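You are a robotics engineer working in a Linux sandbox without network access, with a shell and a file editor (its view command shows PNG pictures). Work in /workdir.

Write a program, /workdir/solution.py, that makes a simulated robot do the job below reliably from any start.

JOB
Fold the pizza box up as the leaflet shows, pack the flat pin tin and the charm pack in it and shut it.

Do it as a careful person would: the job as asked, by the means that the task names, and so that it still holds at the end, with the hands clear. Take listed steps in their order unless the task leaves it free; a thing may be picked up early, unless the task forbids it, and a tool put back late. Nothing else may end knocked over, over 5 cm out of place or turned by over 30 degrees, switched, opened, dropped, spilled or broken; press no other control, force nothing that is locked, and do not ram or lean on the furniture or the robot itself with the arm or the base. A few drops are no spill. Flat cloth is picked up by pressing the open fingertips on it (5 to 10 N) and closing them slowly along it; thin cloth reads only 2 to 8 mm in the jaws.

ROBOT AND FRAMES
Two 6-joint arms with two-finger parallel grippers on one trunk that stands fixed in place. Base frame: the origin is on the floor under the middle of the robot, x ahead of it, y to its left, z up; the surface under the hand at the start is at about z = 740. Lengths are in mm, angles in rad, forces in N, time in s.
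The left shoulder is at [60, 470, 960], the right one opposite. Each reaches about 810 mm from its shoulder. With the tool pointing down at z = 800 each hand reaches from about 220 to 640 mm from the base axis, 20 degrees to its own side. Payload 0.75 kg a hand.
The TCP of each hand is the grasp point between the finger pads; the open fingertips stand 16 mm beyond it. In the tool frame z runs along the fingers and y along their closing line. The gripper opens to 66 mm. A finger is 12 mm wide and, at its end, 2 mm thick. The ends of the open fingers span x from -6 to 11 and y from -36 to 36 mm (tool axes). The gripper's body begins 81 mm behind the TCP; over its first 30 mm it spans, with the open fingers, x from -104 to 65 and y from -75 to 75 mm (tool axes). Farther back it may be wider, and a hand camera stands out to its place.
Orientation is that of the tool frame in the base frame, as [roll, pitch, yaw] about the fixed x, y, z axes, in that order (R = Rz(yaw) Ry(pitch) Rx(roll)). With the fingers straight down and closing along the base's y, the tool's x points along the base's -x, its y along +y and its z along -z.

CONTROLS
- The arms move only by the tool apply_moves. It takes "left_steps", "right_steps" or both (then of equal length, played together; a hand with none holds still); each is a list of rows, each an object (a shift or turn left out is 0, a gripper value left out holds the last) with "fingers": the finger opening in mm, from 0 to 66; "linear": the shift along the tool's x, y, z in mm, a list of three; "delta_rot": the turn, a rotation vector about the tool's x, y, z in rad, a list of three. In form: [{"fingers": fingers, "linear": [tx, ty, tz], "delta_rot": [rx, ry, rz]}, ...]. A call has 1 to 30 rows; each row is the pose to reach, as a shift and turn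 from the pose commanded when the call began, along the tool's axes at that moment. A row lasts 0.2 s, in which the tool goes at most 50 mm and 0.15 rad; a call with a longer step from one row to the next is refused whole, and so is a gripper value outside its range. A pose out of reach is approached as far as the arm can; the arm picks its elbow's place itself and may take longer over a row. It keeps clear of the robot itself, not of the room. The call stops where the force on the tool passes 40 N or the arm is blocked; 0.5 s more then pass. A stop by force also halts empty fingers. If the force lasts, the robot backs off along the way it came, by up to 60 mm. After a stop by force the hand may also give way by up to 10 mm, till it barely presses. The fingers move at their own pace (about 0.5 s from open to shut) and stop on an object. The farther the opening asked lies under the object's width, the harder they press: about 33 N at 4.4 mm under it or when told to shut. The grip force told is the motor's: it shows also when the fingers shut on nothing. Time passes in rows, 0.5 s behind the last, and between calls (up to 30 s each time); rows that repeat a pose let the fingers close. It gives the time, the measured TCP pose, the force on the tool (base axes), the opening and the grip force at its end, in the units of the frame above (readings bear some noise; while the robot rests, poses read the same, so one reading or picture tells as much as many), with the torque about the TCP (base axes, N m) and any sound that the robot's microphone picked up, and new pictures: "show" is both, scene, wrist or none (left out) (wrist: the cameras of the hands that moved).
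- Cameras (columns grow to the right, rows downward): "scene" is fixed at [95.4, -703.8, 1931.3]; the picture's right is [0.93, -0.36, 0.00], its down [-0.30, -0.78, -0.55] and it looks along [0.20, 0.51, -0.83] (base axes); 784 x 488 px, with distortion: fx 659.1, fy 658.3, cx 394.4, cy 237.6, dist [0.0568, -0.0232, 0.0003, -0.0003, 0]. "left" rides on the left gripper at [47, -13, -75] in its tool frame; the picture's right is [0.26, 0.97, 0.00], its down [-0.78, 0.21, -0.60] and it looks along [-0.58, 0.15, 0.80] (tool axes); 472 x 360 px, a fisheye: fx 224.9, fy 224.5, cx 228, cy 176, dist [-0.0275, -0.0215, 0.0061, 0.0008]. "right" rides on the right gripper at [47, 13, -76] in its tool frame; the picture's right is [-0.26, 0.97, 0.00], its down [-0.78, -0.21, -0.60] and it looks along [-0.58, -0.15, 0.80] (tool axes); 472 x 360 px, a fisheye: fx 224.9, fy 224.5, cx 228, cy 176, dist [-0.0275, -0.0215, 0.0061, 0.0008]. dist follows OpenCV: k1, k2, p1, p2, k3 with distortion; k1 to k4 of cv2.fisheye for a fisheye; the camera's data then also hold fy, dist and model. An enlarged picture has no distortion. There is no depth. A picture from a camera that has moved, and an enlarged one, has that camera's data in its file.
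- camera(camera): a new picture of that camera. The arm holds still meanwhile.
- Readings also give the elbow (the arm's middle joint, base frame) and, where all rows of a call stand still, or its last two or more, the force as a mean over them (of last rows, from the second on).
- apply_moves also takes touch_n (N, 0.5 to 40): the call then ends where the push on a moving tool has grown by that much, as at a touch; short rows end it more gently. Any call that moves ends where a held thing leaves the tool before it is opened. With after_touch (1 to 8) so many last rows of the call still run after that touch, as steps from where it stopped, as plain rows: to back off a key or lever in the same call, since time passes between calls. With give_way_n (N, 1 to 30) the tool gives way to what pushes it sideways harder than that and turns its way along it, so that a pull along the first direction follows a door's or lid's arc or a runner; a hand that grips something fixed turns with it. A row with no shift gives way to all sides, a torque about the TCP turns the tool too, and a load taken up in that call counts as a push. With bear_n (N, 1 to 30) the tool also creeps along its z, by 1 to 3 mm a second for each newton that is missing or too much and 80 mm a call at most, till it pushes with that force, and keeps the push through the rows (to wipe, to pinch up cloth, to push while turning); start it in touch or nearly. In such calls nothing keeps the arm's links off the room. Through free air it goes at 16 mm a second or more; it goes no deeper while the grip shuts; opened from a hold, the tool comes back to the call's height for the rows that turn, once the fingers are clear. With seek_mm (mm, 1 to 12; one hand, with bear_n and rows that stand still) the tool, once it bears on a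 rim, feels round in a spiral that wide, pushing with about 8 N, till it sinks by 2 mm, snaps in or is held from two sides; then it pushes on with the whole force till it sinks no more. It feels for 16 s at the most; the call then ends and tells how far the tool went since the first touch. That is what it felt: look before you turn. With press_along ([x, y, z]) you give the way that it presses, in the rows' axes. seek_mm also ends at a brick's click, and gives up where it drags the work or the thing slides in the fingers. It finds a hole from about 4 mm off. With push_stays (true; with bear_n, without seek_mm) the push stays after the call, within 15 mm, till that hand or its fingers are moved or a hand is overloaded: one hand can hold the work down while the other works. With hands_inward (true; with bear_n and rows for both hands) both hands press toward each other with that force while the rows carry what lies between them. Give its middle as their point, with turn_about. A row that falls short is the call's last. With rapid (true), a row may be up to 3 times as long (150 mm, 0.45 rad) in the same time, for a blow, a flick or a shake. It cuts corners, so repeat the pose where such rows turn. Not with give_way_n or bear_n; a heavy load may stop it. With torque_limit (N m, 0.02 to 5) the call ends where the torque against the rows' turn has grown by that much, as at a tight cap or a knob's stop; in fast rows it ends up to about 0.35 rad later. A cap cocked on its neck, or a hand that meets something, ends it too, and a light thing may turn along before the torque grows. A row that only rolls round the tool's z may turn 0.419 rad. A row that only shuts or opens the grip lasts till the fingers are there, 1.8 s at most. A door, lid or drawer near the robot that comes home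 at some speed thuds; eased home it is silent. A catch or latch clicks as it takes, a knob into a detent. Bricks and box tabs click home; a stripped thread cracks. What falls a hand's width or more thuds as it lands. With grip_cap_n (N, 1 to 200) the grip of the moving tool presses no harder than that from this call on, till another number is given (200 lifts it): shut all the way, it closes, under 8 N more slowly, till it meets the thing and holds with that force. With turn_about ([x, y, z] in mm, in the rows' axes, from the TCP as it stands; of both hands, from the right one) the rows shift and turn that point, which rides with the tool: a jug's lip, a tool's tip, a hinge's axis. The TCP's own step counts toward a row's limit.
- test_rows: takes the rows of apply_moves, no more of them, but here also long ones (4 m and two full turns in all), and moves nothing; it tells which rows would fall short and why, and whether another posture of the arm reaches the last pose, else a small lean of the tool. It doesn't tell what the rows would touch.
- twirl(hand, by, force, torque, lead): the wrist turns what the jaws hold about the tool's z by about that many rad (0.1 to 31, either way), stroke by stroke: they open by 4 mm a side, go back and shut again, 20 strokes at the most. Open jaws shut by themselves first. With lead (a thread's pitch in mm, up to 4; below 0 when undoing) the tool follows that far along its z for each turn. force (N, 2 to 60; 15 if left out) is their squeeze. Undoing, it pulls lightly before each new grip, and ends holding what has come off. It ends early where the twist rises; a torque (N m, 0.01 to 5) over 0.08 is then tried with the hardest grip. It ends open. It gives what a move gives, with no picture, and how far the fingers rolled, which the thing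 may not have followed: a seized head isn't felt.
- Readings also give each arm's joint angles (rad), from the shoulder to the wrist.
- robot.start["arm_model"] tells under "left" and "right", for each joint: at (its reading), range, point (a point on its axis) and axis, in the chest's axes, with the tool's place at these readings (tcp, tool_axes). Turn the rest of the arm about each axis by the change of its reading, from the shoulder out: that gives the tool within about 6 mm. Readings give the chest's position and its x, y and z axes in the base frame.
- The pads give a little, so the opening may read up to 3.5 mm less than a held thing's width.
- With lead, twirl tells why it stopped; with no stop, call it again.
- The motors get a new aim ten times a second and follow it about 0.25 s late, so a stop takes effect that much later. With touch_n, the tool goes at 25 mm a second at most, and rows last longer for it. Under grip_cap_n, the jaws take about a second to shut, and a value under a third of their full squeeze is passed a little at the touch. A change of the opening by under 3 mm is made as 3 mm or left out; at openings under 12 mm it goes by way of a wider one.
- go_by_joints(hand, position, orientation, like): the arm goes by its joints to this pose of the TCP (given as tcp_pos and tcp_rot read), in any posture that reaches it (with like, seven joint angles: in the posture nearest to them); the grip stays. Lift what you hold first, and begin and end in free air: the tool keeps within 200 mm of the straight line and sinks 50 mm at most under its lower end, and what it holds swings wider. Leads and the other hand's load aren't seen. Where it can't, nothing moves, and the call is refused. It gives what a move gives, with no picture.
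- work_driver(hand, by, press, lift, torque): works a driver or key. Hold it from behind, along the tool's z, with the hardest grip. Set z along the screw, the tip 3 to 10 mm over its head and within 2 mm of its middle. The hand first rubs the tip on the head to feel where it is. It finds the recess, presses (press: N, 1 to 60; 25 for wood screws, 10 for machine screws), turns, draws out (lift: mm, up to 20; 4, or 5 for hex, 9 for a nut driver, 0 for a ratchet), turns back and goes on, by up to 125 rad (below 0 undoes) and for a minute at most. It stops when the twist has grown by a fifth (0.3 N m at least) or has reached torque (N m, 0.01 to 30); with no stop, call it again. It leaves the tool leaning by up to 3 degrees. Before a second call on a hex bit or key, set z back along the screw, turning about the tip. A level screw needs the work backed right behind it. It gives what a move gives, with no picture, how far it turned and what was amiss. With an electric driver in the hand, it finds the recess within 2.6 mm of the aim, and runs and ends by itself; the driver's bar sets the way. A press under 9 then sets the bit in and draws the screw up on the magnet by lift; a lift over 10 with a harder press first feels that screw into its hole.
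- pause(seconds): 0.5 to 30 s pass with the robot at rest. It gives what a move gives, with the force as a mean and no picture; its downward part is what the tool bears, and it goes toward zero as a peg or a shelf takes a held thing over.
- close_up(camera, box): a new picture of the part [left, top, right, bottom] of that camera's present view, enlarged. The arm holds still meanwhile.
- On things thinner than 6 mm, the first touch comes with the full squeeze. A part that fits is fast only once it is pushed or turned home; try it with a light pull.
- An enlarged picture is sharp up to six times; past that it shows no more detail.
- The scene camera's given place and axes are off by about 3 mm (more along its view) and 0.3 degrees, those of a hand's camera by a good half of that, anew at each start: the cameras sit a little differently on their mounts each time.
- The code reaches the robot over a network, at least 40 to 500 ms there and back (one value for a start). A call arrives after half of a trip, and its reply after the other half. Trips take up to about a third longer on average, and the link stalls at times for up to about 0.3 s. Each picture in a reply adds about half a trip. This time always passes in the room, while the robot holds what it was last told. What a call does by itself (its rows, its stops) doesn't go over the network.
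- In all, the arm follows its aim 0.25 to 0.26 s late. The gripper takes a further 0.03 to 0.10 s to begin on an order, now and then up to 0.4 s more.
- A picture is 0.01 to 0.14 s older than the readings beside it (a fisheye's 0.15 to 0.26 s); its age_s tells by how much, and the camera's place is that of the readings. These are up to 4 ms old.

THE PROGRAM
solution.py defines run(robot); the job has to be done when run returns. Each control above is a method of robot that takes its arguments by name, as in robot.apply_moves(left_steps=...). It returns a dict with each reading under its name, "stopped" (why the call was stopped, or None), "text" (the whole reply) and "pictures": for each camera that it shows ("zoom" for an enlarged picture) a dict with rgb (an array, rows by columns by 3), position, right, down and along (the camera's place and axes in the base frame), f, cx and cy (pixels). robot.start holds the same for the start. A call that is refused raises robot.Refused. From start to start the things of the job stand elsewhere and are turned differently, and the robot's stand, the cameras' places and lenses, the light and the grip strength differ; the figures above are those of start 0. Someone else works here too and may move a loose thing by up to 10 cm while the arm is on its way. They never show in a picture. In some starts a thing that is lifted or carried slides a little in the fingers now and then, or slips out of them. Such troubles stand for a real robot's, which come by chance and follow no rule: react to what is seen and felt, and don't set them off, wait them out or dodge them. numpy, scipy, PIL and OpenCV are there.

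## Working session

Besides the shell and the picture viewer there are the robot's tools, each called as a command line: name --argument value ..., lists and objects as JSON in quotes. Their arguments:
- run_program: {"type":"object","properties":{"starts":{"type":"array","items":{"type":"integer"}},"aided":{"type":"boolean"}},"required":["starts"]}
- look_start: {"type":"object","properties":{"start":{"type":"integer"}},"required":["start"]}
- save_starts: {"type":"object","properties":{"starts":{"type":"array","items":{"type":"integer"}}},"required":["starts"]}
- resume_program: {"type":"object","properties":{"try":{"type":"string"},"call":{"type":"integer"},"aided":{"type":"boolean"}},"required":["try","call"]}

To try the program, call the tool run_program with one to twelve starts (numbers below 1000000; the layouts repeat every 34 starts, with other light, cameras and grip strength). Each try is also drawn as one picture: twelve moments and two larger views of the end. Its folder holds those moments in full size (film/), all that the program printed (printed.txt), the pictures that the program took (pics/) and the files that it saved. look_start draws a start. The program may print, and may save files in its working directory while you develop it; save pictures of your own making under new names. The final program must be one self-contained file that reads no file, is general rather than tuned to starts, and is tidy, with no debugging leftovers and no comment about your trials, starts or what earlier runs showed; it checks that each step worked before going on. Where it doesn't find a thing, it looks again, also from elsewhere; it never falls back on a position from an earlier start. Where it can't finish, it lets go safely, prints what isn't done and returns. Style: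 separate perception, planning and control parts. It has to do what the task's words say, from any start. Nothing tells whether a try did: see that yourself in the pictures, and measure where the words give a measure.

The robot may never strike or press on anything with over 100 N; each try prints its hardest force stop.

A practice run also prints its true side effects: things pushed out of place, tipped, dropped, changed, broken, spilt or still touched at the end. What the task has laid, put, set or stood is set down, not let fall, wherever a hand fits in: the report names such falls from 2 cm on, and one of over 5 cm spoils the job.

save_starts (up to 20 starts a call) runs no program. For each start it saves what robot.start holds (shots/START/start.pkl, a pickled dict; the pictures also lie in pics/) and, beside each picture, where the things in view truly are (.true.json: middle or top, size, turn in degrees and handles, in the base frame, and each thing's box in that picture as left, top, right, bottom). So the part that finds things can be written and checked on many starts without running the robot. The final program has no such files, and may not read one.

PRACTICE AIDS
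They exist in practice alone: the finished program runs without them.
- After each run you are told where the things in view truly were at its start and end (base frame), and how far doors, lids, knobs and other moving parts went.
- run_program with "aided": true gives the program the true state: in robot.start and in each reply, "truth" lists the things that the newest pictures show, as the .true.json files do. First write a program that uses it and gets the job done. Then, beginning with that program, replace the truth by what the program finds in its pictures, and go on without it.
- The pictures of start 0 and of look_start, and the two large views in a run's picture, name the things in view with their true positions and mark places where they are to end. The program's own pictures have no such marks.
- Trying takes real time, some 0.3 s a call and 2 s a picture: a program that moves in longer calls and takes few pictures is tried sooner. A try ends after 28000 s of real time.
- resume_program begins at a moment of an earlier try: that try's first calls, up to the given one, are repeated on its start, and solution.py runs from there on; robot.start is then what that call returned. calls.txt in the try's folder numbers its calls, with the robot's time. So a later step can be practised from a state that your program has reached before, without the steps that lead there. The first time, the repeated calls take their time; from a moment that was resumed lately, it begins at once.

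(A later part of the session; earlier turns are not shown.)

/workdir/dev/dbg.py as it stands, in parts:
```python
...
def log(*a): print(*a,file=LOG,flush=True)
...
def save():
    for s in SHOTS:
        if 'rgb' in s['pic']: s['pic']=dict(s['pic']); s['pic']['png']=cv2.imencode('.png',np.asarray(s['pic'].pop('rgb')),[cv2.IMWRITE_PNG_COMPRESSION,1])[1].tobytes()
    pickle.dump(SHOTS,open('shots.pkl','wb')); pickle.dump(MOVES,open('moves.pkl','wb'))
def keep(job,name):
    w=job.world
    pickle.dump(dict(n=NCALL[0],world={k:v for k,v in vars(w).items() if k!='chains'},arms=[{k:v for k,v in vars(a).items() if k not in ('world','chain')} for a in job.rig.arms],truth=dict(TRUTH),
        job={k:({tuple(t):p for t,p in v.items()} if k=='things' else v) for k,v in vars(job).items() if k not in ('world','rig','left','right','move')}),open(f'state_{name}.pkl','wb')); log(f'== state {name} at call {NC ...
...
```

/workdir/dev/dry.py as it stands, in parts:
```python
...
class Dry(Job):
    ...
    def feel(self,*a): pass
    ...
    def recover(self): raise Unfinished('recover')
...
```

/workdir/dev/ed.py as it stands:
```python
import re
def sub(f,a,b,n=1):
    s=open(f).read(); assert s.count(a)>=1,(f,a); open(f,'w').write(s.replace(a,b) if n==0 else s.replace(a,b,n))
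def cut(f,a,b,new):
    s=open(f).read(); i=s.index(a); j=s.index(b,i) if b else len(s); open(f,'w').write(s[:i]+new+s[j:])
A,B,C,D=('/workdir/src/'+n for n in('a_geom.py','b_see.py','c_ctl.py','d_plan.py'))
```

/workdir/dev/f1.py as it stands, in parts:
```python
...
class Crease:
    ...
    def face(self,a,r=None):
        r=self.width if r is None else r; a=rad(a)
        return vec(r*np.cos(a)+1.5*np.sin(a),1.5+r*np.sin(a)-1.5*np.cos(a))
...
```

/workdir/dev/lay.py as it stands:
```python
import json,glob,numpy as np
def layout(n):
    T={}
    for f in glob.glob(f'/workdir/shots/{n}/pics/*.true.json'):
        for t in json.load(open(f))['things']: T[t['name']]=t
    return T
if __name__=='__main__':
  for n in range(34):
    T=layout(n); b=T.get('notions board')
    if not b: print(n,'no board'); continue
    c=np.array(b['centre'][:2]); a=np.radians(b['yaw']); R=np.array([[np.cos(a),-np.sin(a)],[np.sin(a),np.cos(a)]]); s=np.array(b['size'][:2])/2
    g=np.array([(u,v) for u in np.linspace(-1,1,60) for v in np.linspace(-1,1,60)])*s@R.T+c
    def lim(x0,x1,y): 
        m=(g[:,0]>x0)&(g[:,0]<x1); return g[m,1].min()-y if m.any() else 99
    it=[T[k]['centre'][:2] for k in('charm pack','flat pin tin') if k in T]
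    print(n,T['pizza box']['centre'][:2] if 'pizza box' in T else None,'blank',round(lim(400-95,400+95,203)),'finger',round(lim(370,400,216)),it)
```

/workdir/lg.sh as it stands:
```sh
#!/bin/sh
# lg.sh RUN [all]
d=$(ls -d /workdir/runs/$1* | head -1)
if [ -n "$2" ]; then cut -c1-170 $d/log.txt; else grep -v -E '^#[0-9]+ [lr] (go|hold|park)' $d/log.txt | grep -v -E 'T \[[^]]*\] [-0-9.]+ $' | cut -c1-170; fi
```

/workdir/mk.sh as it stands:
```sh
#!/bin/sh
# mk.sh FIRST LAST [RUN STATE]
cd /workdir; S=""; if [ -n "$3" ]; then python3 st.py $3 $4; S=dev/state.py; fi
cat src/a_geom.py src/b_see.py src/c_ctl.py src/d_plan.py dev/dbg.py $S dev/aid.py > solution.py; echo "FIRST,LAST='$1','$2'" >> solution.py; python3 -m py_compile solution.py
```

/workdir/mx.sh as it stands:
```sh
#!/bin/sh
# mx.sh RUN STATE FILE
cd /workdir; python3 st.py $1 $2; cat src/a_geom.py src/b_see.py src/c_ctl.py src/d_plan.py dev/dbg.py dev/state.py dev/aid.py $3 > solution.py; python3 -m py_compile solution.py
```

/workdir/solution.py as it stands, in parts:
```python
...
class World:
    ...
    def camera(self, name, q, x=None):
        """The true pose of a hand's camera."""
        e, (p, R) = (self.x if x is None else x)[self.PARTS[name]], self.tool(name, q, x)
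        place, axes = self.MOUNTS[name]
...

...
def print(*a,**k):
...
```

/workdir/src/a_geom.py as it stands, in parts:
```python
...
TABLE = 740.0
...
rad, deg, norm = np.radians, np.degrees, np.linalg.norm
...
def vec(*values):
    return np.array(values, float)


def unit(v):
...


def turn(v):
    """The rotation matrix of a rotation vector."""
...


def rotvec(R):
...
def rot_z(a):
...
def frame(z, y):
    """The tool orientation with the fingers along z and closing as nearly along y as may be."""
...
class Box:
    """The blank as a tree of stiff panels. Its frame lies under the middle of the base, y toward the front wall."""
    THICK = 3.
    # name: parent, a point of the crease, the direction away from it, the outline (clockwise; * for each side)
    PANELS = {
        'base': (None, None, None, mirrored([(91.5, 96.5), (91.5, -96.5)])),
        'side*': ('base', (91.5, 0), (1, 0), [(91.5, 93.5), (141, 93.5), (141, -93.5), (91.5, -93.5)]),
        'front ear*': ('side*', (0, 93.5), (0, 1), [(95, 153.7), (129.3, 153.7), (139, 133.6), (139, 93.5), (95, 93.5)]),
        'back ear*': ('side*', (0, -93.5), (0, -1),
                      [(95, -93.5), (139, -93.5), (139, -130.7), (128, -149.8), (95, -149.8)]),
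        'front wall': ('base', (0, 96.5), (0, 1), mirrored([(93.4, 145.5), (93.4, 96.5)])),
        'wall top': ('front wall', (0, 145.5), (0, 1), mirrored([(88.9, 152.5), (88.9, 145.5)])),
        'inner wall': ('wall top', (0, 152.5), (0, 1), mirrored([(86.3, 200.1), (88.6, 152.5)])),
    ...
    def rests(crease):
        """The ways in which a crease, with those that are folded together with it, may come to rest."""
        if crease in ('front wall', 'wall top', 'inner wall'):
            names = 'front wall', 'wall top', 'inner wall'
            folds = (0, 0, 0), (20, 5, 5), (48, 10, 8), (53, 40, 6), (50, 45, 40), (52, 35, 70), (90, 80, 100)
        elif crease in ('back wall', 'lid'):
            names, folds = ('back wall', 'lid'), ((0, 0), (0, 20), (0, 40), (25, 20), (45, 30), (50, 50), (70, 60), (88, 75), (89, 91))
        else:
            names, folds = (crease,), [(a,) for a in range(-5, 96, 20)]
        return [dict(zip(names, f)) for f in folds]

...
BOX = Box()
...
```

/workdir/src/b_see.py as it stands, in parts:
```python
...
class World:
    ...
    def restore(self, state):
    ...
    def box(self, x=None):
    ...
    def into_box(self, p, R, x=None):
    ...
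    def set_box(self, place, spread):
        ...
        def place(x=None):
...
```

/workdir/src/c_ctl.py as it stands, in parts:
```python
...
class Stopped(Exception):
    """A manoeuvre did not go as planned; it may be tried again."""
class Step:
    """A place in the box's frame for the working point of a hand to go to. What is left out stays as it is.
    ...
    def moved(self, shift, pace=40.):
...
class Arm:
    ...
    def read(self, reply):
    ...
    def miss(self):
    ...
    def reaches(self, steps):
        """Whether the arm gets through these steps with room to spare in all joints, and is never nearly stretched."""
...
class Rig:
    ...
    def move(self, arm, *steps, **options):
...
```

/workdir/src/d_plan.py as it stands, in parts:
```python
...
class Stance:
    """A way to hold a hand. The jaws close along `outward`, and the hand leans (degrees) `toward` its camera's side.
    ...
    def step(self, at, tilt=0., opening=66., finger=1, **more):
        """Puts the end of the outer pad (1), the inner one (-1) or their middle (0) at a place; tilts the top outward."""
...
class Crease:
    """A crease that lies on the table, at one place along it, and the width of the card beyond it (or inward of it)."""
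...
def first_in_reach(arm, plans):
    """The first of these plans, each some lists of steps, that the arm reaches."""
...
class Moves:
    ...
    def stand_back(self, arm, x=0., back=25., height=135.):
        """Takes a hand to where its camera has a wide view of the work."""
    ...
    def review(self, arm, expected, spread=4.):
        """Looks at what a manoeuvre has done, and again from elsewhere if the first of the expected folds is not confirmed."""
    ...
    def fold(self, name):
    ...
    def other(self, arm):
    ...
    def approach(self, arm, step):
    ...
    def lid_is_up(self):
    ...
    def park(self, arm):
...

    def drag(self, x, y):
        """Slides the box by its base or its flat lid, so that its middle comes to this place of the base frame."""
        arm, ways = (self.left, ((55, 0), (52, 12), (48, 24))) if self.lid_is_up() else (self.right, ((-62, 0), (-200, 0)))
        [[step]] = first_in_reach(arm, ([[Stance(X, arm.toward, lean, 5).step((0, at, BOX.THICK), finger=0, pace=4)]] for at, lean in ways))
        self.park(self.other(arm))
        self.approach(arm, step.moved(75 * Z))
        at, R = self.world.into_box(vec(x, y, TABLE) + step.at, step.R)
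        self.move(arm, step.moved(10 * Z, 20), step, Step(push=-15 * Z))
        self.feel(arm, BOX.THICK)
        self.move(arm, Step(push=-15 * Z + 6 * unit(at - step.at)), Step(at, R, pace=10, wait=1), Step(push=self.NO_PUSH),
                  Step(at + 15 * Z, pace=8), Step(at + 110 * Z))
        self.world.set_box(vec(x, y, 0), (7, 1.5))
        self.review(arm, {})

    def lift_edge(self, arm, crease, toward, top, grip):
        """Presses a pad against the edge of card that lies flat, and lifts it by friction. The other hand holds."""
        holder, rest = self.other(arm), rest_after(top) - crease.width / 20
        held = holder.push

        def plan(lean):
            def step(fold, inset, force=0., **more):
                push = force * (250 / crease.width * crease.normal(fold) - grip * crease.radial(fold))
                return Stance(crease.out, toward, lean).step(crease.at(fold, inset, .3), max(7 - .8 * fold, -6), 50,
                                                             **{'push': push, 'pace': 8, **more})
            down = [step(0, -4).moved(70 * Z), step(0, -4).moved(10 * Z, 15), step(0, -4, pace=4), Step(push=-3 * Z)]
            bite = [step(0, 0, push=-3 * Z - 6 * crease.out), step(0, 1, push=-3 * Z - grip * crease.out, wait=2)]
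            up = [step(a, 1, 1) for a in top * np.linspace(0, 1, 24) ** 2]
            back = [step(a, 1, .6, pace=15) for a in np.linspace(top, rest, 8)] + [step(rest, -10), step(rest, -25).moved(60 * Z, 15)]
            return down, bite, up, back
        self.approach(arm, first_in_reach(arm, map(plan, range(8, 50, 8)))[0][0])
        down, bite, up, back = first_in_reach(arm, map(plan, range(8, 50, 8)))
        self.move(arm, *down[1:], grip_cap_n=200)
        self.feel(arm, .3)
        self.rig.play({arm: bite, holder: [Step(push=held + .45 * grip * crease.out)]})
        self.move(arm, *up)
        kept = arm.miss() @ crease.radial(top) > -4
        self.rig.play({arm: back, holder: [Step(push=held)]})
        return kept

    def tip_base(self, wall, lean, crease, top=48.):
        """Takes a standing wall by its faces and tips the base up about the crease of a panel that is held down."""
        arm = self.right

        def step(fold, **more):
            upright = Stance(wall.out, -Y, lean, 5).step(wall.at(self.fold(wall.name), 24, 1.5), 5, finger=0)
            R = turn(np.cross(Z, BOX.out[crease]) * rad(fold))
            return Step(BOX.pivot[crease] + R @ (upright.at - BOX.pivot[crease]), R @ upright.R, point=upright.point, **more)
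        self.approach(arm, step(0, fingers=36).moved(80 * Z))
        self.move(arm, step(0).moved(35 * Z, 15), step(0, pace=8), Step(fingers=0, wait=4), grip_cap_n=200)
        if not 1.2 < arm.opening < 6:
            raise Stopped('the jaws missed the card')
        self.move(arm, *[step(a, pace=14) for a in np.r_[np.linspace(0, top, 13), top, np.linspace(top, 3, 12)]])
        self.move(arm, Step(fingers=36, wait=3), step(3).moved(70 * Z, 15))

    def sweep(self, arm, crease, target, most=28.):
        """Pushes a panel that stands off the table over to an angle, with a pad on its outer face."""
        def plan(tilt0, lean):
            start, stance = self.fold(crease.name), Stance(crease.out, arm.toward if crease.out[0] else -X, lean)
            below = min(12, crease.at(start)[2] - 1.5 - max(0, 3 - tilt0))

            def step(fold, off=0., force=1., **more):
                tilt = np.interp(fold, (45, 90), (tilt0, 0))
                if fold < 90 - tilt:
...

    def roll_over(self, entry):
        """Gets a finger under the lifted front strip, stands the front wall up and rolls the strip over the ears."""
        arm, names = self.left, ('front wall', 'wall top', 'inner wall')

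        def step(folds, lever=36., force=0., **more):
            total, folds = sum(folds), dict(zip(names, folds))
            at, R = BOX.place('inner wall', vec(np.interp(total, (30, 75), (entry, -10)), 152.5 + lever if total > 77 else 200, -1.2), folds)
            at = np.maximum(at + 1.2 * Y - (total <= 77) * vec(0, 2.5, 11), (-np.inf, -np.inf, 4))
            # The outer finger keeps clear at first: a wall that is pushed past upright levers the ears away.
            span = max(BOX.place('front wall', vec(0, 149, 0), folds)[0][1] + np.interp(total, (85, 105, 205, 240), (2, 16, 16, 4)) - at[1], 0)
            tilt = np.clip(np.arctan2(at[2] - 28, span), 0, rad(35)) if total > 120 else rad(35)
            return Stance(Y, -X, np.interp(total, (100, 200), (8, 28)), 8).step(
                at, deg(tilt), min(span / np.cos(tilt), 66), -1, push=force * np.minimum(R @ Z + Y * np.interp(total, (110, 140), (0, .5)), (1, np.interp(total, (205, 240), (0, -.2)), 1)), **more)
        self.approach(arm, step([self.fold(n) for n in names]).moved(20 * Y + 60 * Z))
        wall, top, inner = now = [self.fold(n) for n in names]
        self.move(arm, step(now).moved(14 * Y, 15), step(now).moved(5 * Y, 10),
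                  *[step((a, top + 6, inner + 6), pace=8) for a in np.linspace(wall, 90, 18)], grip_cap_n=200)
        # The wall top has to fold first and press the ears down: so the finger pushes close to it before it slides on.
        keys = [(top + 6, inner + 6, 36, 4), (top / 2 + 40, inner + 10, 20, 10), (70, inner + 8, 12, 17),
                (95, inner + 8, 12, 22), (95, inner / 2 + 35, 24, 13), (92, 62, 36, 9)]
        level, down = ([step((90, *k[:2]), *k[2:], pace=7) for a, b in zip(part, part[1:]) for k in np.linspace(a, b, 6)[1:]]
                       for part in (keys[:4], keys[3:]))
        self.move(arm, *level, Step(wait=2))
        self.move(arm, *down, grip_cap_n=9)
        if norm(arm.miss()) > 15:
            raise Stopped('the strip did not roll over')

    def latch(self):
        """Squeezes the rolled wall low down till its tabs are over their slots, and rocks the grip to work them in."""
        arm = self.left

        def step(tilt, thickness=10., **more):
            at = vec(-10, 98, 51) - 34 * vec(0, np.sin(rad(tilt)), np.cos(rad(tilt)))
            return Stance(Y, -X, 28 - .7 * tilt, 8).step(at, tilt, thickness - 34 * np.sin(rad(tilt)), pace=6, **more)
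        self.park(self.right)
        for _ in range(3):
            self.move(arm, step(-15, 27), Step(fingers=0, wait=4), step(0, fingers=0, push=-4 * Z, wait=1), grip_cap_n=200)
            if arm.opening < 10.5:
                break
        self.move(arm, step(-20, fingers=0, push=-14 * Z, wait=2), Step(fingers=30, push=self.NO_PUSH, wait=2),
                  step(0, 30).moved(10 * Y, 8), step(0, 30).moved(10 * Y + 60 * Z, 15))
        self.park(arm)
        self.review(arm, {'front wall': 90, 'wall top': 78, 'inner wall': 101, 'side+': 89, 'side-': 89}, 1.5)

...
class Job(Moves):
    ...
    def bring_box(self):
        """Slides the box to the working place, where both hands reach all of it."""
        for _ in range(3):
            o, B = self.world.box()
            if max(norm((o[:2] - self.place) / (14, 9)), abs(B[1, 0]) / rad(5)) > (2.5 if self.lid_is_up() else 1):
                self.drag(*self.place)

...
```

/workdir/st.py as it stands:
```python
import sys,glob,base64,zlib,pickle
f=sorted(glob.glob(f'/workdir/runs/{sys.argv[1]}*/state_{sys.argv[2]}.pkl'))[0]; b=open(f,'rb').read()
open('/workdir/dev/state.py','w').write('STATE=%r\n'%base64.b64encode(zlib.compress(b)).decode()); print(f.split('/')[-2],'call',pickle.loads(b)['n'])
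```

```bash
cd /workdir && python3 - <<'E'
exec(open('dev/ed.py').read())
cut(D,"    def roll_over(self, entry):","    def latch(self):",'''    def on_strip(self, folds, lever, force=0., entry=-10., pace=7.):
        """The step that puts the inner fingertip under the end of the front strip or, once that is steep, on its outer face."""
        slope, folds = sum(folds), dict(zip(BOX.STRIP, folds))
        x = np.interp(slope, (30, 75), (entry, -10))
        at, R = BOX.place('inner wall', vec(x, 152.5 + lever if slope > 77 else 200, -1.2), folds)
        at += vec(0, 1.2, 0) if slope > 77 else vec(0, -1.3, -11)
        at[2] = max(at[2], 4)
        # The outer finger keeps clear: a wall that is pushed past upright levers the ears away, and a pinched strip jams.
        span = max(BOX.place('front wall', vec(0, 149, 0), folds)[0][1] + np.interp(slope, (85, 105), (2, 16)) - at[1], 0)
        tilt = np.clip(np.arctan2(at[2] - 28, span), 0, rad(35)) if slope > 120 else rad(35)
        way = R @ Z + Y * np.interp(slope, (110, 140), (0, .5))
        way[1] = min(way[1], np.interp(slope, (205, 240), (0, -.2)))
        return Stance(Y, -X, np.interp(slope, (100, 200), (8, 28)), 8).step(
            at, deg(tilt), min(span / np.cos(tilt), 66), -1, push=force * way, pace=pace)

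    def roll_over(self, entry):
        """Gets a finger under the lifted front strip, stands the front wall up and rolls the strip over the ears."""
        arm = self.left

        def through(*keys):
            return [self.on_strip((90, *k[:2]), *k[2:]) for a, b in zip(keys, keys[1:]) for k in np.linspace(a, b, 6)[1:]]
        # The wall top has to fold first and press the ears down: the weaker the next crease is, the closer the finger pushes.
        far, middle, near, force = (36, 20, 12, 22) if self.fold('wall top') + self.fold('inner wall') < 40 else (12, 10, 8, 25)
        self.approach(arm, self.on_strip([*map(self.fold, BOX.STRIP)], far, 0, entry).moved(20 * Y + 60 * Z))
        wall, top, inner = map(self.fold, BOX.STRIP)
        start = self.on_strip((wall, top, inner), far, 0, entry)
        self.move(arm, start.moved(14 * Y, 15), start.moved(5 * Y, 10),
                  *[self.on_strip((a, top + 6, inner + 6), far, 0, entry, 8) for a in np.linspace(wall, 90, 18)], grip_cap_n=200)
        level = (95, inner + 8, near, force)
        self.move(arm, *through((top + 6, inner + 6, far, 4), (top / 2 + 40, inner + 10, middle, 10), (70, inner + 8, near, 17), level),
                  Step(wait=2))
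        if norm(arm.miss()) < 12:
            self.move(arm, *through(level, (95, inner / 2 + 35, 24, 13), (92, 62, 36, 9)))
        if norm(arm.miss()) > 12:
            raise Stopped('the strip did not roll over')

''')
sub(D,"step(0, 30).moved(10 * Y, 8), step(0, 30).moved(10 * Y + 60 * Z, 15))","step(0, 66).moved(33 * Y, 8), step(0, 66).moved(33 * Y + 60 * Z, 15))")
sub(A,'''        if crease in ('front wall', 'wall top', 'inner wall'):
            names = 'front wall', 'wall top', 'inner wall'
''','''        if crease in Box.STRIP:
            names = Box.STRIP
''')
sub(A,"    THICK = 3.\n","    THICK = 3.\n    STRIP = 'front wall', 'wall top', 'inner wall'\n")
E
./mk.sh fold_front fold_front 095_start30 fold_ears; python3 dev/dry.py
```

```text
095_start30 call 145
{'rows': 2443.0, ('sweep', 'right'): 0.73, ('stand_back', 'left'): 0.72, ('sweep', 'left'): 0.73}
```

resume_program --try "095_start30" --call 145 --aided true

```text
start 30: the program ran to its end; ended at 369 s after 54 calls; force stops 0; side effects: none; picture: runs/101_start30/film.png
truly, at the start (base frame, mm): pizza box middle [390.0, 10.0, 741.0], turned 180.0 degrees; flat pin tin middle [351.0, 332.0, 756.0], turned -80.0 degrees; pizza box inside top [390.0, 8.0, 743.0], turned 180.0 degrees; charm pack middle [442.0, 355.0, 756.0], turned -71.0 degrees; notions board middle [397.0, 344.0, 744.0], turned -76.0 degrees; pizza box right side middle [274.0, 10.0, 741.0], turned to 0.0 degrees (shut 90.0, open 0.0); pizza box back wall middle [390.0, -112.0, 741.0], turned to -0.0 degrees (shut 90.0, open 0.0); pizza box right back ear middle [274.0, -111.0, 741.0], turned to 0.0 degrees (shut 90.0, open 0.0); pizza box left side middle [506.0, 10.0, 741.0], turned to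 0.0 degrees (shut 90.0, open 0.0); pizza box front wall middle [390.0, 131.0, 741.0], turned to -0.0 degrees (shut 90.0, open 0.0); pizza box left back ear middle [506.0, -111.0, 741.0], turned to 0.0 degrees (shut 90.0, open 0.0); pizza box right front ear middle [274.0, 132.0, 741.0], turned to -0.0 degrees (shut 90.0, open 0.0); pizza box wall top middle [390.0, 159.0, 741.0], turned to -0.0 degrees (shut 90.0, open 0.0); pizza box inner wall middle [390.0, 186.0, 741.0], turned to 0.0 degrees (shut 90.0, open 0.0); pizza box lid middle [390.0, -228.0, 741.0], turned to 0.0 degrees (shut 90.0, open 0.0); pizza box right lid wing middle [284.0, -231.0, 741.0], turned to 0.0 degrees (shut 90.0, open 0.0)
truly, at the end (base frame, mm): pizza box middle [401.0, -102.0, 741.0], turned 178.0 degrees; flat pin tin middle [351.0, 332.0, 756.0], turned -80.0 degrees; pizza box inside top [401.0, -104.0, 743.0], turned 178.0 degrees; charm pack middle [442.0, 355.0, 756.0], turned -71.0 degrees; pizza box wall top middle [404.0, -8.0, 791.0], turned to 89.1 degrees (shut 90.0, open 0.0); pizza box inner wall middle [403.0, -12.0, 766.0], turned to 90.1 degrees (shut 90.0, open 0.0); pizza box front wall middle [404.0, -5.0, 766.0], turned to 89.4 degrees (shut 90.0, open 0.0); pizza box right front ear middle [341.0, -7.0, 766.0], turned to 89.6 degrees (shut 90.0, open 0.0); pizza box left side middle [493.0, -105.0, 766.0], turned to 89.1 degrees (shut 90.0, open 0.0); pizza box right side middle [309.0, -99.0, 766.0], turned to 89.1 degrees (shut 90.0, open 0.0); pizza box lid middle [394.0, -339.0, 742.0], turned to -0.7 degrees (shut 90.0, open 0.0); pizza box lid flap middle [391.0, -451.0, 742.0], turned to 0.2 degrees (shut 90.0, open 0.0); pizza box right lid wing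 middle [288.0, -339.0, 742.0], turned to 1.4 degrees (shut 90.0, open 0.0); pizza box left lid wing middle [500.0, -345.0, 742.0], turned to 1.3 degrees (shut 90.0, open 0.0); pizza box left back ear middle [463.0, -200.0, 766.0], turned to 83.8 degrees (shut 90.0, open 0.0); pizza box back wall middle [397.0, -223.0, 742.0], turned to 0.6 degrees (shut 90.0, open 0.0)
truly, parts that move: pizza box right side turns from 90 (shut) to 0 (open) degrees: 0 at the start, 0 to 91.6 on the way, 89.1 at the end; pizza box back wall turns from 90 (shut) to 0 (open) degrees: -0 at the start, -0.3 to 0.6 on the way, 0.6 at the end; pizza box right back ear turns from 90 (shut) to 0 (open) degrees: 0 at the start, 0 to 85.8 on the way, 85.4 at the end; pizza box left side turns from 90 (shut) to 0 (open) degrees: 0 at the start, 0 to 92 on the way, 89.1 at the end; pizza box front wall turns from 90 (shut) to 0 (open) degrees: -0 at the start, -0 to 90 on the way, 89.4 at the end; pizza box left back ear turns from 90 (shut) to 0 (open) degrees: 0 at the start, 0 to 84.2 on the way, 83.8 at the end; pizza box right front ear turns from 90 (shut) to 0 (open) degrees: -0 at the start, -0 to 95.5 on the way, 89.6 at the end; pizza box wall top turns from 90 (shut) to 0 (open) degrees: -0 at the start, -0 to 97 on the way, 89.1 at the end
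```

```bash
cd /workdir && ./lg.sh 101 all | grep -v ' go \| hold \| release\|tip_base\|sweep\|lift' | cut -c1-200 | head -32
```

```text
===== fold_front
  #181 S8 roll_over l n256 q0.71 T [ 406. -104.] -2.2 E [-0.5 -1.5  0.2] 
#183 l roll_over [-10.  92.  93.] err [2.1 1.1 1.5] F [-10.  12.   4.] o 22.8
#184 l roll_over [-10.  78.  50.] err [-0.1  1.3 -1.4] F [-8. 14. 24.] o 41.3
#185 l roll_over [-10.  73.  19.] err [ 1.2 -4.5  7.2] F [ 3. -6. 10.] o 40.8
#187 l latch [-10.  98.  17.] err [-1.4 -0.9  0.2] F [  8. -19.  -4.] o 8.2
#189 l latch [-10. 131.  77.] err [-0.2 -0.2  3.5] F [ 0.  1. -8.] o 66.0
  #192 S9 latch l n413 q0.75 h0.88 T [ 401. -102.] -1.7 E [ 2.5 -1.6 -0.2] side-=89(+0) side+=89(+0) front ear-=90(-5) front wall=90(-1) wall top=78(+0) inner wall=101(+0
  #195 S10 press_wall l n297 q0.74 T [ 401. -102.] -1.7 E [ 0.6 -1.  -0.3] front ear-=90(-5)
  !#196  | heard: click, click
#196 l press_wall [ 0. 78. 52.] err [ 0.8 -1.  -2.6] F [-10.   6.  23.] o 0.0
#197 l press_wall [  0.  78. 122.] err [-0.9 -2.3  2.5] F [-1.  1. -6.] o 0.0
  #199 S11 press_wall l n324 q0.77 h0.95 T [ 401. -102.] -1.6 E [-0.4 -0.3  0.2] wall top=89(+1) inner wall=90(-0)
== state fold_front at call 199 clock 368.7
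```

```bash
cd /workdir && python3 - <<'E'
exec(open('dev/ed.py').read())
sub(D,"        if norm(arm.miss()) < 12:\n            self.move(arm, *through(level","        if norm(arm.miss()) < 15:\n            self.move(arm, *through(level")
sub(D,"        if norm(arm.miss()) > 12:\n            raise Stopped('the strip","        if norm(arm.miss()) >= 15:\n            raise Stopped('the strip")
cut(D,"    def drag(self, x, y):","    def lift_edge(",'''    def drag(self, x, y):
        """Slides the flat blank under the fingertips, so that its middle comes to this place of the base frame."""
        arm = self.right
        [[step]] = first_in_reach(arm, ([[Stance(X, -Y, 0, 5).step((0, at, BOX.THICK), finger=0, pace=4)]] for at in (-62, -200)))
        self.park(self.left)
        self.approach(arm, step.moved(75 * Z))
        at, R = self.world.into_box(vec(x, y, TABLE) + step.at, step.R)
        self.move(arm, step.moved(10 * Z, 20), step, Step(push=-15 * Z))
        self.feel(arm, BOX.THICK)
        self.move(arm, Step(push=-15 * Z + 6 * unit(at - step.at)), Step(at, R, pace=10, wait=1), Step(push=self.NO_PUSH),
                  Step(at + 15 * Z, pace=8), Step(at + 110 * Z))
        self.world.set_box(vec(x, y, rotvec(self.world.box()[1])[2]), (7, 1.5))
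        self.review(arm, {})

    def on_wall(self, arm, wall, lean):
        """The step that puts the jaws round a standing side wall."""
        return Stance(wall.out, arm.toward, lean, 5).step(wall.at(self.fold(wall.name), 24, 1.5), 5, 36, 0, pace=8)

    def take_wall(self, arm, wall, lean):
        self.approach(arm, self.on_wall(arm, wall, lean).moved(80 * Z))
        step = self.on_wall(arm, wall, lean)
        self.move(arm, step.moved(35 * Z, 15), step, Step(fingers=0, wait=4), grip_cap_n=200)
        if not 1.2 < arm.opening < 6:
            raise Stopped('the jaws missed the card')
        return step

    def tow(self, x, y):
        """Leads the box by a standing side wall, till it lies straight with its middle at this place of the base frame."""
        def arrival(step):
            return Step(*self.world.into_box(vec(x, y, TABLE + 1) + step.at, step.R), pace=10, wait=1)
        ways = [(arm, Crease(side, 30 * arm.toward[1]), lean) for arm in self.rig.arms[::1 if self.lid_is_up() else -1]
                for side in ('side-', 'side+') if self.fold(side) > 60 for lean in (20, 35, 5, 50)]
        ways = [way for way in ways if way[0].reaches([self.on_wall(*way), arrival(self.on_wall(*way))])]
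        if not ways:
            raise Stopped('no posture reaches the box')
        arm = ways[0][0]
        self.park(self.other(arm))
        end = arrival(self.take_wall(*ways[0]))
        self.move(arm, end, Step(fingers=36, wait=3), Step(end.at + 35 * Z, pace=15), Step(end.at + 90 * Z))
        self.world.set_box(vec(x, y, 0), (5, 2))
        self.stand_back(arm)
        self.review(arm, {})

''')
cut(D,"        arm = self.right\n\n        def step(fold, **more):\n            upright","    def sweep(",'''        arm, upright = self.right, self.take_wall(self.right, wall, lean)

        def step(fold):
            R = turn(np.cross(Z, BOX.out[crease]) * rad(fold))
            return Step(BOX.pivot[crease] + R @ (upright.at - BOX.pivot[crease]), R @ upright.R, pace=14)
        self.move(arm, *map(step, np.r_[np.linspace(0, top, 13), top, np.linspace(top, 3, 12)]))
        self.move(arm, Step(fingers=36, wait=3), step(3).moved(70 * Z, 15))

''')
sub(D,"                self.drag(*self.place)","                (self.tow if max(self.fold('side-'), self.fold('side+')) > 60 else self.drag)(*self.place)")
E
cat > dev/x25.py <<'E'
class Exp(Job):
    first=True
    def latch(self):
        if self.first: self.first=False; raise Stopped('test')
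        super().latch()
def run(robot):
    job=restore(robot,Exp)
    try:
        arm=job.right; s=job.take_wall(arm,Crease('side-',-30),30); R=rot_z(rad(-25)); at=R@s.at+vec(-10,40,1)
        job.move(arm,Step(at,R@s.R,pace=10),Step(fingers=36,wait=3),Step(at+90*Z,pace=15)); job.recover()
        for n in ('fold_front',): log('=====',n); getattr(job,n)(); keep(job,n)
        job.place=job.PACKING_PLACE; job.bring_box()
    except Exception: log(traceback.format_exc()[-250:]); save()
E
./mk.sh calibrate finish; python3 dev/dry.py; ./mx.sh 095_start18 fold_ears dev/x25.py
```

```text
{'rows': 2447.0, ('sweep', 'right'): 0.73, ('stand_back', 'left'): 0.72, ('sweep', 'left'): 0.73}
095_start18 call 142
```

resume_program --try "095_start18" --call 142 --aided true

```text
start 18: the program ran to its end; ended at 250 s after 6 calls; force stops 0; side effects: swap box right side is still touched; picture: runs/102_start18/film.png
truly, at the start (base frame, mm): pizza box middle [390.0, -140.0, 741.0], turned 180.0 degrees; flat pin tin middle [393.0, 244.0, 756.0], turned 137.0 degrees; pizza box inside top [390.0, -142.0, 743.0], turned 180.0 degrees; charm pack middle [334.0, 171.0, 756.0], turned 146.0 degrees; pizza box inner wall middle [390.0, 36.0, 741.0], turned to 0.0 degrees (shut 90.0, open 0.0); notions board middle [364.0, 207.0, 744.0], turned 141.0 degrees; pizza box wall top middle [390.0, 9.0, 741.0], turned to -0.0 degrees (shut 90.0, open 0.0); pizza box right side middle [274.0, -140.0, 741.0], turned to 0.0 degrees (shut 90.0, open 0.0); pizza box front wall middle [390.0, -19.0, 741.0], turned to -0.0 degrees (shut 90.0, open 0.0); pizza box right front ear middle [274.0, -18.0, 741.0], turned to -0.0 degrees (shut 90.0, open 0.0);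 pizza box right back ear middle [274.0, -261.0, 741.0], turned to 0.0 degrees (shut 90.0, open 0.0); pizza box back wall middle [390.0, -262.0, 741.0], turned to -0.0 degrees (shut 90.0, open 0.0); pizza box left front ear middle [506.0, -18.0, 741.0], turned to -0.0 degrees (shut 90.0, open 0.0); pizza box left side middle [506.0, -140.0, 741.0], turned to 0.0 degrees (shut 90.0, open 0.0); pizza box left back ear middle [506.0, -261.0, 741.0], turned to 0.0 degrees (shut 90.0, open 0.0); pizza box right lid wing middle [284.0, -381.0, 741.0], turned to 0.0 degrees (shut 90.0, open 0.0)
truly, at the end (base frame, mm): pizza box middle [384.0, -84.0, 743.0], turned 159.0 degrees; flat pin tin middle [406.0, 283.0, 756.0], turned 148.0 degrees; pizza box inside top [383.0, -85.0, 744.0], turned 159.0 degrees; charm pack middle [362.0, 200.0, 756.0], turned 158.0 degrees; pizza box right side middle [296.0, -51.0, 767.0], turned to 85.4 degrees (shut 90.0, open 0.0); pizza box right back ear middle [287.0, -150.0, 768.0], turned to 83.4 degrees (shut 90.0, open 0.0); pizza box back wall middle [340.0, -197.0, 742.0], turned to 1.0 degrees (shut 90.0, open 0.0); pizza box right front ear middle [358.0, 29.0, 771.0], turned to 83.6 degrees (shut 90.0, open 0.0); pizza box left back ear middle [416.0, -199.0, 772.0], turned to 84.7 degrees (shut 90.0, open 0.0); pizza box front wall middle [427.0, 30.0, 744.0], turned to -0.4 degrees (shut 90.0, open 0.0); pizza box inner wall middle [447.0, 81.0, 744.0], turned to 0.0 degrees (shut 90.0, open 0.0); notions board middle [384.0, 242.0, 744.0], turned 153.0 degrees; pizza box left side middle [475.0, -119.0, 766.0], turned to 74.9 degrees (shut 90.0, open 0.0); pizza box wall top middle [437.0, 56.0, 744.0], turned to 0.0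 degrees (shut 90.0, open 0.0); pizza box right lid wing middle [199.0, -270.0, 742.0], turned to 1.4 degrees (shut 90.0, open 0.0); pizza box left front ear middle [482.0, -21.0, 775.0], turned to 88.4 degrees (shut 90.0, open 0.0)
truly, parts that move: pizza box inner wall turns from 90 (shut) to 0 (open) degrees: 0 at the start, 0 to 0 on the way, 0 at the end; pizza box wall top turns from 90 (shut) to 0 (open) degrees: -0 at the start, -0 to -0 on the way, 0 at the end; pizza box right side turns from 90 (shut) to 0 (open) degrees: 0 at the start, 0 to 144.7 on the way, 85.4 at the end; pizza box front wall turns from 90 (shut) to 0 (open) degrees: -0 at the start, -0.4 to 1.6 on the way, -0.4 at the end; pizza box right front ear turns from 90 (shut) to 0 (open) degrees: -0 at the start, -16.9 to 159.5 on the way, 83.6 at the end; pizza box right back ear turns from 90 (shut) to 0 (open) degrees: 0 at the start, -17 to 159.3 on the way, 83.4 at the end; pizza box back wall turns from 90 (shut) to 0 (open) degrees: -0 at the start, -0.1 to 9.6 on the way, 1 at the end; pizza box left front ear turns from 90 (shut) to 0 (open) degrees: -0 at the start, -19.2 to 164.8 on the way, 88.4 at the end
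```

```bash
cd /workdir && ./lg.sh 102 all | grep -v ' go \| hold \| release\|back_out\|sweep \[' | cut -c1-180 | head -52
```

```text
  #146 S0 take_wall r n207 q0.84 T [ 395. -117.] 0.7 E [-0.7  0.3 -0.6] side-=73(-0) side+=75(-0) front ear-=84(-1) front ear+=88(-2) back ear-=83(+1) back ear+=85(+1)
#147 r take_wall [-99. -30.  26.] err [0.9 0.  0.4] F [2. 0. 8.] o 1.8
  !#148  | ight hand out of reach, approached as far as the arm can: row 8 (row 8: the arm can't take that pose from this posture; short by 5.0 mm and 0.035 rad)
#148 r run [-110.   39.   27.] err [0. 0. 0.] F [-5. -9.  6.] o 1.8
^^^^^^^^^^^^^^^
  File "solution.py", line 1663, in play
    try: _play(self,plans,**kw)
         ~~~~~^^^^^^^^^^^^^^^^^
  File "solution.py", line 822, in play
    raise Stopped('a pose was out of reach')
<run_path>.Stopped: a pose was out of reach
```

```bash
cd /workdir && sed -i "s/Crease('side-',-30),30)/Crease('side-',-30),20)/; s/vec(-10,40,1)/vec(25,-30,1)/" dev/x25.py; ./mx.sh 095_start30 fold_ears dev/x25.py
```

```text
095_start30 call 145
```

resume_program --try "095_start30" --call 145 --aided true

```text
start 30: the program ran to its end; ended at 576 s after 159 calls; force stops 0; side effects: none; picture: runs/103_start30/film.png
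truly, at the start (base frame, mm): pizza box middle [390.0, 10.0, 741.0], turned 180.0 degrees; flat pin tin middle [351.0, 332.0, 756.0], turned -80.0 degrees; pizza box inside top [390.0, 8.0, 743.0], turned 180.0 degrees; charm pack middle [442.0, 355.0, 756.0], turned -71.0 degrees; notions board middle [397.0, 344.0, 744.0], turned -76.0 degrees; pizza box right side middle [274.0, 10.0, 741.0], turned to 0.0 degrees (shut 90.0, open 0.0); pizza box back wall middle [390.0, -112.0, 741.0], turned to -0.0 degrees (shut 90.0, open 0.0); pizza box right back ear middle [274.0, -111.0, 741.0], turned to 0.0 degrees (shut 90.0, open 0.0); pizza box left side middle [506.0, 10.0, 741.0], turned to 0.0 degrees (shut 90.0, open 0.0); pizza box front wall middle [390.0, 131.0, 741.0], turned to -0.0 degrees (shut 90.0, open 0.0); pizza box left back ear middle [506.0, -111.0, 741.0], turned to 0.0 degrees (shut 90.0, open 0.0); pizza box right front ear middle [274.0, 132.0, 741.0], turned to -0.0 degrees (shut 90.0, open 0.0); pizza box wall top middle [390.0, 159.0, 741.0], turned to -0.0 degrees (shut 90.0, open 0.0); pizza box inner wall middle [390.0, 186.0, 741.0], turned to 0.0 degrees (shut 90.0, open 0.0); pizza box lid middle [390.0, -228.0, 741.0], turned to 0.0 degrees (shut 90.0, open 0.0); pizza box right lid wing middle [284.0, -231.0, 741.0], turned to 0.0 degrees (shut 90.0, open 0.0)
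truly, at the end (base frame, mm): pizza box middle [396.0, -99.0, 741.0], turned -179.0 degrees; flat pin tin middle [351.0, 332.0, 756.0], turned -80.0 degrees; pizza box inside top [396.0, -100.0, 743.0], turned -179.0 degrees; charm pack middle [442.0, 355.0, 756.0], turned -71.0 degrees; pizza box lid middle [400.0, -336.0, 742.0], turned to -0.8 degrees (shut 90.0, open 0.0); pizza box lid flap middle [402.0, -447.0, 742.0], turned to 0.2 degrees (shut 90.0, open 0.0); pizza box right lid wing middle [294.0, -341.0, 742.0], turned to 1.3 degrees (shut 90.0, open 0.0); pizza box wall top middle [394.0, 29.0, 782.0], turned to 55.2 degrees (shut 90.0, open 0.0); pizza box inner wall middle [394.0, 12.0, 803.0], turned to 28.7 degrees (shut 90.0, open 0.0); pizza box left lid wing middle [506.0, -337.0, 742.0], turned to 1.2 degrees (shut 90.0, open 0.0); pizza box front wall middle [394.0, 14.0, 760.0], turned to 48.9 degrees (shut 90.0, open 0.0); pizza box back wall middle [398.0, -220.0, 742.0], turned to 0.7 degrees (shut 90.0, open 0.0); pizza box right front ear middle [329.0, -5.0, 769.0], turned to 86.2 degrees (shut 90.0, open 0.0); pizza box right back ear middle [331.0, -196.0, 769.0], turned to 84.3 degrees (shut 90.0, open 0.0); pizza box left front ear middle [459.0, -3.0, 768.0], turned to 88.2 degrees (shut 90.0, open 0.0); pizza box left back ear middle [464.0, -193.0, 768.0], turned to 84.2 degrees (shut 90.0, open 0.0)
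truly, parts that move: pizza box right side turns from 90 (shut) to 0 (open) degrees: 0 at the start, 0 to 92 on the way, 84.3 at the end; pizza box back wall turns from 90 (shut) to 0 (open) degrees: -0 at the start, -0.4 to 0.7 on the way, 0.7 at the end; pizza box right back ear turns from 90 (shut) to 0 (open) degrees: 0 at the start, 0 to 85.8 on the way, 84.3 at the end; pizza box left side turns from 90 (shut) to 0 (open) degrees: 0 at the start, 0 to 92 on the way, 85.3 at the end; pizza box front wall turns from 90 (shut) to 0 (open) degrees: -0 at the start, -0 to 89.6 on the way, 48.9 at the end; pizza box left back ear turns from 90 (shut) to 0 (open) degrees: 0 at the start, 0 to 84.3 on the way, 84.2 at the end; pizza box right front ear turns from 90 (shut) to 0 (open) degrees: -0 at the start, -0 to 101.6 on the way, 86.2 at the end; pizza box wall top turns from 90 (shut) to 0 (open) degrees: -0 at the start, -0 to 97.7 on the way, 55.2 at the end
Trying again to fold the front wall and latch it: the strip did not roll over
Trying again to fold the front wall and latch it: the strip did not roll over
Trying again to fold the front wall and latch it: the strip did not roll over
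Trying again to fold the front wall and latch it: the strip did not roll over
Trying again to fold the front wall and latch it: test
Trying again to fold the front wall and latch it: the strip did not roll over
```

```bash
cd /workdir && ./lg.sh 103 all | grep -v ' go \| hold \| release\|back_out\|sweep \[\|tip_base \[' | cut -c1-180 | head -52
```

```text
  #149 S0 take_wall r n245 q0.80 T [ 410. -105.] -2.4 E [-0.8 -1.2 -0.5] side-=73(+1) side+=78(+0) front ear-=86(-1) front ear+=89(-1) back ear-=86(+0) back ear+=84(+1)
#150 r take_wall [-99. -30.  26.] err [1.5 2.9 1.6] F [4. 1. 7.] o 1.9
#151 r run [-77. -15. 117.] err [-1.6  0.9 -0.7] F [-2. -1. -9.] o 35.9
  #156 S1 take_stock l n420 q0.70 ALT T [ 426. -131.] -25.0 E [ 3.9 32.2  0.1] side-=84(-15) front ear-=86(-12)
  #158 S2 take_stock r n427 q0.79 T [ 426. -131.] -25.0 E [ 0.1 -1.2  0.1] front ear-=86(-12)
===== fold_front
  #162 S3 take_wall r n241 q0.64 T [ 426. -131.] -24.9 E [-1.  -1.4 -0.7] side-=84(-14) front ear-=86(-11)
#163 r take_wall [-100.  -30.   26.] err [-1.7  0.2 -1.4] F [-0. -3.  5.] o 1.9
#164 r tow [-108.  -55.  117.] err [3.6 0.5 0.5] F [-1. -2. -8.] o 35.9
  #167 S4 tow r n278 q0.74 T [ 400. -106.] -1.0 E [ 0.1  0.6 -0.4] side-=84(-14) front ear-=86(-11)
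  #170 S5 lift r n291 q0.79 T [ 400. -106.] -0.9 E [-0.3 -0.2 -0.2] side-=84(-14) front ear-=86(-11)
  #177 S7 take_wall r n252 q0.60 T [ 401. -107.] -0.7 E [ 2.8 -0.4  0.2] side-=84(-9) front ear-=86(-11)
#178 r take_wall [-98. -55.  26.] err [ 1.2 -2.4  0.2] F [2. 1. 4.] o 1.9
  #183 S8 lift l n271 q0.79 h0.44 ALT T [ 399. -106.] -0.6 E [ 1.8 -1.6 -0.2] front wall=8(-7)
  #186 S9 lift l n418 q0.76 h0.76 T [ 399. -106.] -0.6 E [ 1.  -2.1  0.1] front ear-=85(-9)
  #194 S11 sweep l n203 q0.79 T [ 399. -105.] -0.6 E [-0.  -0.4  0. ] front ear-=85(-9)
  #199 S12 sweep l n357 q0.67 h0.85 T [ 398. -104.] 0.4 E [ 0.2 -0.6  0.1] side+=85(+0) front ear-=85(-10)
  #202 S13 roll_over l n247 q0.69 T [ 398. -103.] 0.5 E [ 0.4 -2.  -0. ] front ear-=85(-10)
#204 l roll_over [-10.  93.  93.] err [ 3.1 -1.5  2.2] F [-9. 12.  4.] o 22.4
#205 l roll_over [-10.  78.  50.] err [-0.3  1.2 -2. ] F [-8. 13. 22.] o 43.4
#206 l roll_over [-10.  73.  19.] err [ 4.3 -8.3 22.5] F [ 1. -2. 20.] o 41.0
PRINT Trying again to fold the front wall and latch it: the strip did not roll over
  #212 S14 take_stock l n367 q0.68 h0.65 ALT T [ 397. -104.] 0.2 E [ 2.3  0.6 -0.4] front ear-=86(-11) front wall=48(-3) wall top=55(-8) inner wall=20(-8)
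  #214 S15 take_stock r n538 q0.74 h0.55 T [ 397. -104.] 0.2 E [ 1.6  0.8 -0.1] front ear-=86(-10) wall top=55(-7) inner wall=20(-6)
  #221 S17 roll_over l n163 q0.71 T [ 398. -104.] 0.2 E [ 0.4 -1.6  0. ] front ear-=86(-9) wall top=55(-5) inner wall=20(-5)
#222 l roll_over [-10.  81.  60.] err [ 2.7 -2.5  3.5] F [-8. 11.  6.] o 41.1
#223 l roll_over [-10.  82.  49.] err [0.9 0.4 1.8] F [-11.  19.  26.] o 39.1
#224 l roll_over [-10.  73.  19.] err [ 5.2 -9.2 24.8] F [-2.  0. 24.] o 42.0
PRINT Trying again to fold the front wall and latch it: the strip did not roll over
  #230 S18 take_stock l n359 q0.70 h0.65 T [ 396. -104.] 0.4 E [ 1.8 -0.1 -0.5] front ear-=86(-9) inner wall=23(-7)
  #232 S19 take_stock r n538 q0.78 h0.71 T [ 396. -104.] 0.4 E [ 1.3  0.6 -0.1] front ear-=86(-9) inner wall=23(-6)
  #239 S21 roll_over l n135 q0.76 T [ 396. -104.] 0.3 E [ 0.8 -1.6 -0. ] front ear-=86(-8) inner wall=23(-7)
#240 l roll_over [-10.  80.  58.] err [ 2.7 -2.   5.2] F [-6. 11.  6.] o 39.8
#241 l roll_over [-10.  82.  48.] err [1.4 0.4 2.2] F [-10.  17.  24.] o 38.4
#242 l roll_over [-10.  72.  19.] err [  5.7 -10.1  24.6] F [-2.  3. 22.] o 43.2
PRINT Trying again to fold the front wall and latch it: the strip did not roll over
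  #248 S22 take_stock l n363 q0.69 h0.65 T [ 396. -103.] 0.7 E [ 1.4  0.5 -0.4] front ear-=86(-8) inner wall=24(-8)
  #250 S23 take_stock r n528 q0.77 h0.68 T [ 396. -103.] 0.7 E [ 1.3  0.6 -0.1] front ear-=86(-8) inner wall=24(-8)
  #257 S25 roll_over l n140 q0.74 T [ 397. -102.] 0.8 E [ 0.4 -1.9 -0.2] front ear-=86(-8) inner wall=24(-9)
#258 l roll_over [-10.  80.  57.] err [ 2.9 -1.8  4.8] F [-6. 12.  4.] o 41.8
#259 l roll_over [-10.  82.  48.] err [ 0.  -2.7  0.1] F [-7. 11. 20.] o 38.9
#260 l roll_over [-10.  72.  19.] err [ 4.1 -9.5 23.4] F [-3.  8. 19.] o 43.2
PRINT Trying again to fold the front wall and latch it: the strip did not roll over
  #266 S26 take_stock l n352 q0.68 h0.58 T [ 395. -102.] 0.8 E [ 0.2  0.1 -0.1] front ear-=86(-8) inner wall=26(-11)
  #268 S27 take_stock r n530 q0.76 h0.70 T [ 395. -102.] 0.8 E [2.9 0.8 0. ] front ear-=86(-7) inner wall=26(-13)
  #275 S29 roll_over l n132 q0.86 T [ 397. -100.] 0.9 E [-0.4 -1.4 -0.1] front ear-=86(-7) wall top=55(+5) inner wall=26(-13)
#276 l roll_over [-10.  80.  57.] err [ 2.6 -3.2  5.5] F [-4. 11.  5.] o 41.8
#277 l roll_over [-10.  82.  49.] err [-0.2 -5.   3. ] F [-5.  6. 19.] o 39.4
#278 l roll_over [-10.  72.  19.] err [-0.6 -5.6  5. ] F [ 3. -6.  6.] o 42.2
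PRINT Trying again to fold the front wall and latch it: test
  #284 S30 take_stock l n359 q0.69 h0.62 T [ 396. -100.] 0.8 E [ 1.2  0.  -0.2] front ear-=86(-7) wall top=55(+5) inner wall=27(-13)
  #286 S31 take_stock r n529 q0.77 h0.70 T [ 396. -100.] 0.8 E [ 1.3  0.4 -0.1] front ear-=86(-7) wall top=55(+5) inner wall=27(-14)
```

```bash
cd /workdir && cat > dev/peek.py <<'E'
def run(robot):
    f=open('log.txt','w'); print(robot.start['clock'],robot.start['left_tcp_pos'],file=f)
    for i in range(7):
        r=robot.camera(camera='left'); T={x['name'].replace('pizza box ',''):x for x in r['truth']}
        r=robot.camera(camera='scene'); T={**{x['name'].replace('pizza box ',''):x for x in r['truth']},**T}
        r=robot.pause(seconds=.5)
        print(r['clock'],r['left_tcp_pos'],r['left_opening'],[T.get(k,{}).get('now') for k in ('front wall','wall top','inner wall','right front ear','left front ear','right side','left side')],T['front wall']['centre'],file=f,flush=True)
E
cp dev/peek.py solution.py
```

```text
(no output)
```

resume_program --try "103_start30" --call 224 --aided true

```text
start 30: the program ran to its end; ended at 427 s after 21 calls; force stops 0; side effects: swap box is still touched; swap box inner is still touched; picture: runs/104_start30/film.png
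truly, at the start (base frame, mm): pizza box middle [390.0, 10.0, 741.0], turned 180.0 degrees; flat pin tin middle [351.0, 332.0, 756.0], turned -80.0 degrees; pizza box inside top [390.0, 8.0, 743.0], turned 180.0 degrees; charm pack middle [442.0, 355.0, 756.0], turned -71.0 degrees; notions board middle [397.0, 344.0, 744.0], turned -76.0 degrees; pizza box right side middle [274.0, 10.0, 741.0], turned to 0.0 degrees (shut 90.0, open 0.0); pizza box back wall middle [390.0, -112.0, 741.0], turned to -0.0 degrees (shut 90.0, open 0.0); pizza box right back ear middle [274.0, -111.0, 741.0], turned to 0.0 degrees (shut 90.0, open 0.0); pizza box left side middle [506.0, 10.0, 741.0], turned to 0.0 degrees (shut 90.0, open 0.0); pizza box front wall middle [390.0, 131.0, 741.0], turned to -0.0 degrees (shut 90.0, open 0.0); pizza box left back ear middle [506.0, -111.0, 741.0], turned to 0.0 degrees (shut 90.0, open 0.0); pizza box right front ear middle [274.0, 132.0, 741.0], turned to -0.0 degrees (shut 90.0, open 0.0); pizza box wall top middle [390.0, 159.0, 741.0], turned to -0.0 degrees (shut 90.0, open 0.0); pizza box inner wall middle [390.0, 186.0, 741.0], turned to 0.0 degrees (shut 90.0, open 0.0); pizza box lid middle [390.0, -228.0, 741.0], turned to 0.0 degrees (shut 90.0, open 0.0); pizza box right lid wing middle [284.0, -231.0, 741.0], turned to 0.0 degrees (shut 90.0, open 0.0)
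truly, at the end (base frame, mm): pizza box middle [398.0, -104.0, 741.0], turned -180.0 degrees; flat pin tin middle [351.0, 332.0, 756.0], turned -80.0 degrees; pizza box inside top [398.0, -105.0, 743.0], turned -180.0 degrees; charm pack middle [442.0, 355.0, 756.0], turned -71.0 degrees; pizza box inner wall middle [398.0, -29.0, 783.0], turned to 55.2 degrees (shut 90.0, open 0.0); pizza box wall top middle [398.0, -5.0, 792.0], turned to 68.0 degrees (shut 90.0, open 0.0); pizza box front wall middle [398.0, -4.0, 766.0], turned to 83.6 degrees (shut 90.0, open 0.0); pizza box back wall middle [399.0, -225.0, 742.0], turned to 0.6 degrees (shut 90.0, open 0.0); pizza box right front ear middle [336.0, -14.0, 765.0], turned to 97.1 degrees (shut 90.0, open 0.0); pizza box right back ear middle [335.0, -199.0, 765.0], turned to 85.7 degrees (shut 90.0, open 0.0); pizza box left back ear middle [462.0, -199.0, 765.0], turned to 84.0 degrees (shut 90.0, open 0.0); pizza box left front ear middle [459.0, -14.0, 765.0], turned to 97.1 degrees (shut 90.0, open 0.0); pizza box left side middle [489.0, -103.0, 766.0], turned to 91.9 degrees (shut 90.0, open 0.0); pizza box right side middle [308.0, -104.0, 766.0], turned to 91.9 degrees (shut 90.0, open 0.0); pizza box lid middle [400.0, -341.0, 742.0], turned to -0.8 degrees (shut 90.0, open 0.0); pizza box left lid wing middle [506.0, -344.0, 742.0], turned to 1.3 degrees (shut 90.0, open 0.0)
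truly, parts that move: pizza box right side turns from 90 (shut) to 0 (open) degrees: 0 at the start, 0 to 92 on the way, 91.9 at the end; pizza box back wall turns from 90 (shut) to 0 (open) degrees: -0 at the start, -0.4 to 0.7 on the way, 0.6 at the end; pizza box right back ear turns from 90 (shut) to 0 (open) degrees: 0 at the start, 0 to 85.8 on the way, 85.7 at the end; pizza box left side turns from 90 (shut) to 0 (open) degrees: 0 at the start, 0 to 92 on the way, 91.9 at the end; pizza box front wall turns from 90 (shut) to 0 (open) degrees: -0 at the start, -0 to 89.6 on the way, 83.6 at the end; pizza box left back ear turns from 90 (shut) to 0 (open) degrees: 0 at the start, 0 to 84.2 on the way, 84 at the end; pizza box right front ear turns from 90 (shut) to 0 (open) degrees: -0 at the start, -0 to 100.9 on the way, 97.1 at the end; pizza box wall top turns from 90 (shut) to 0 (open) degrees: -0 at the start, -0 to 97.7 on the way, 68 at the end
```

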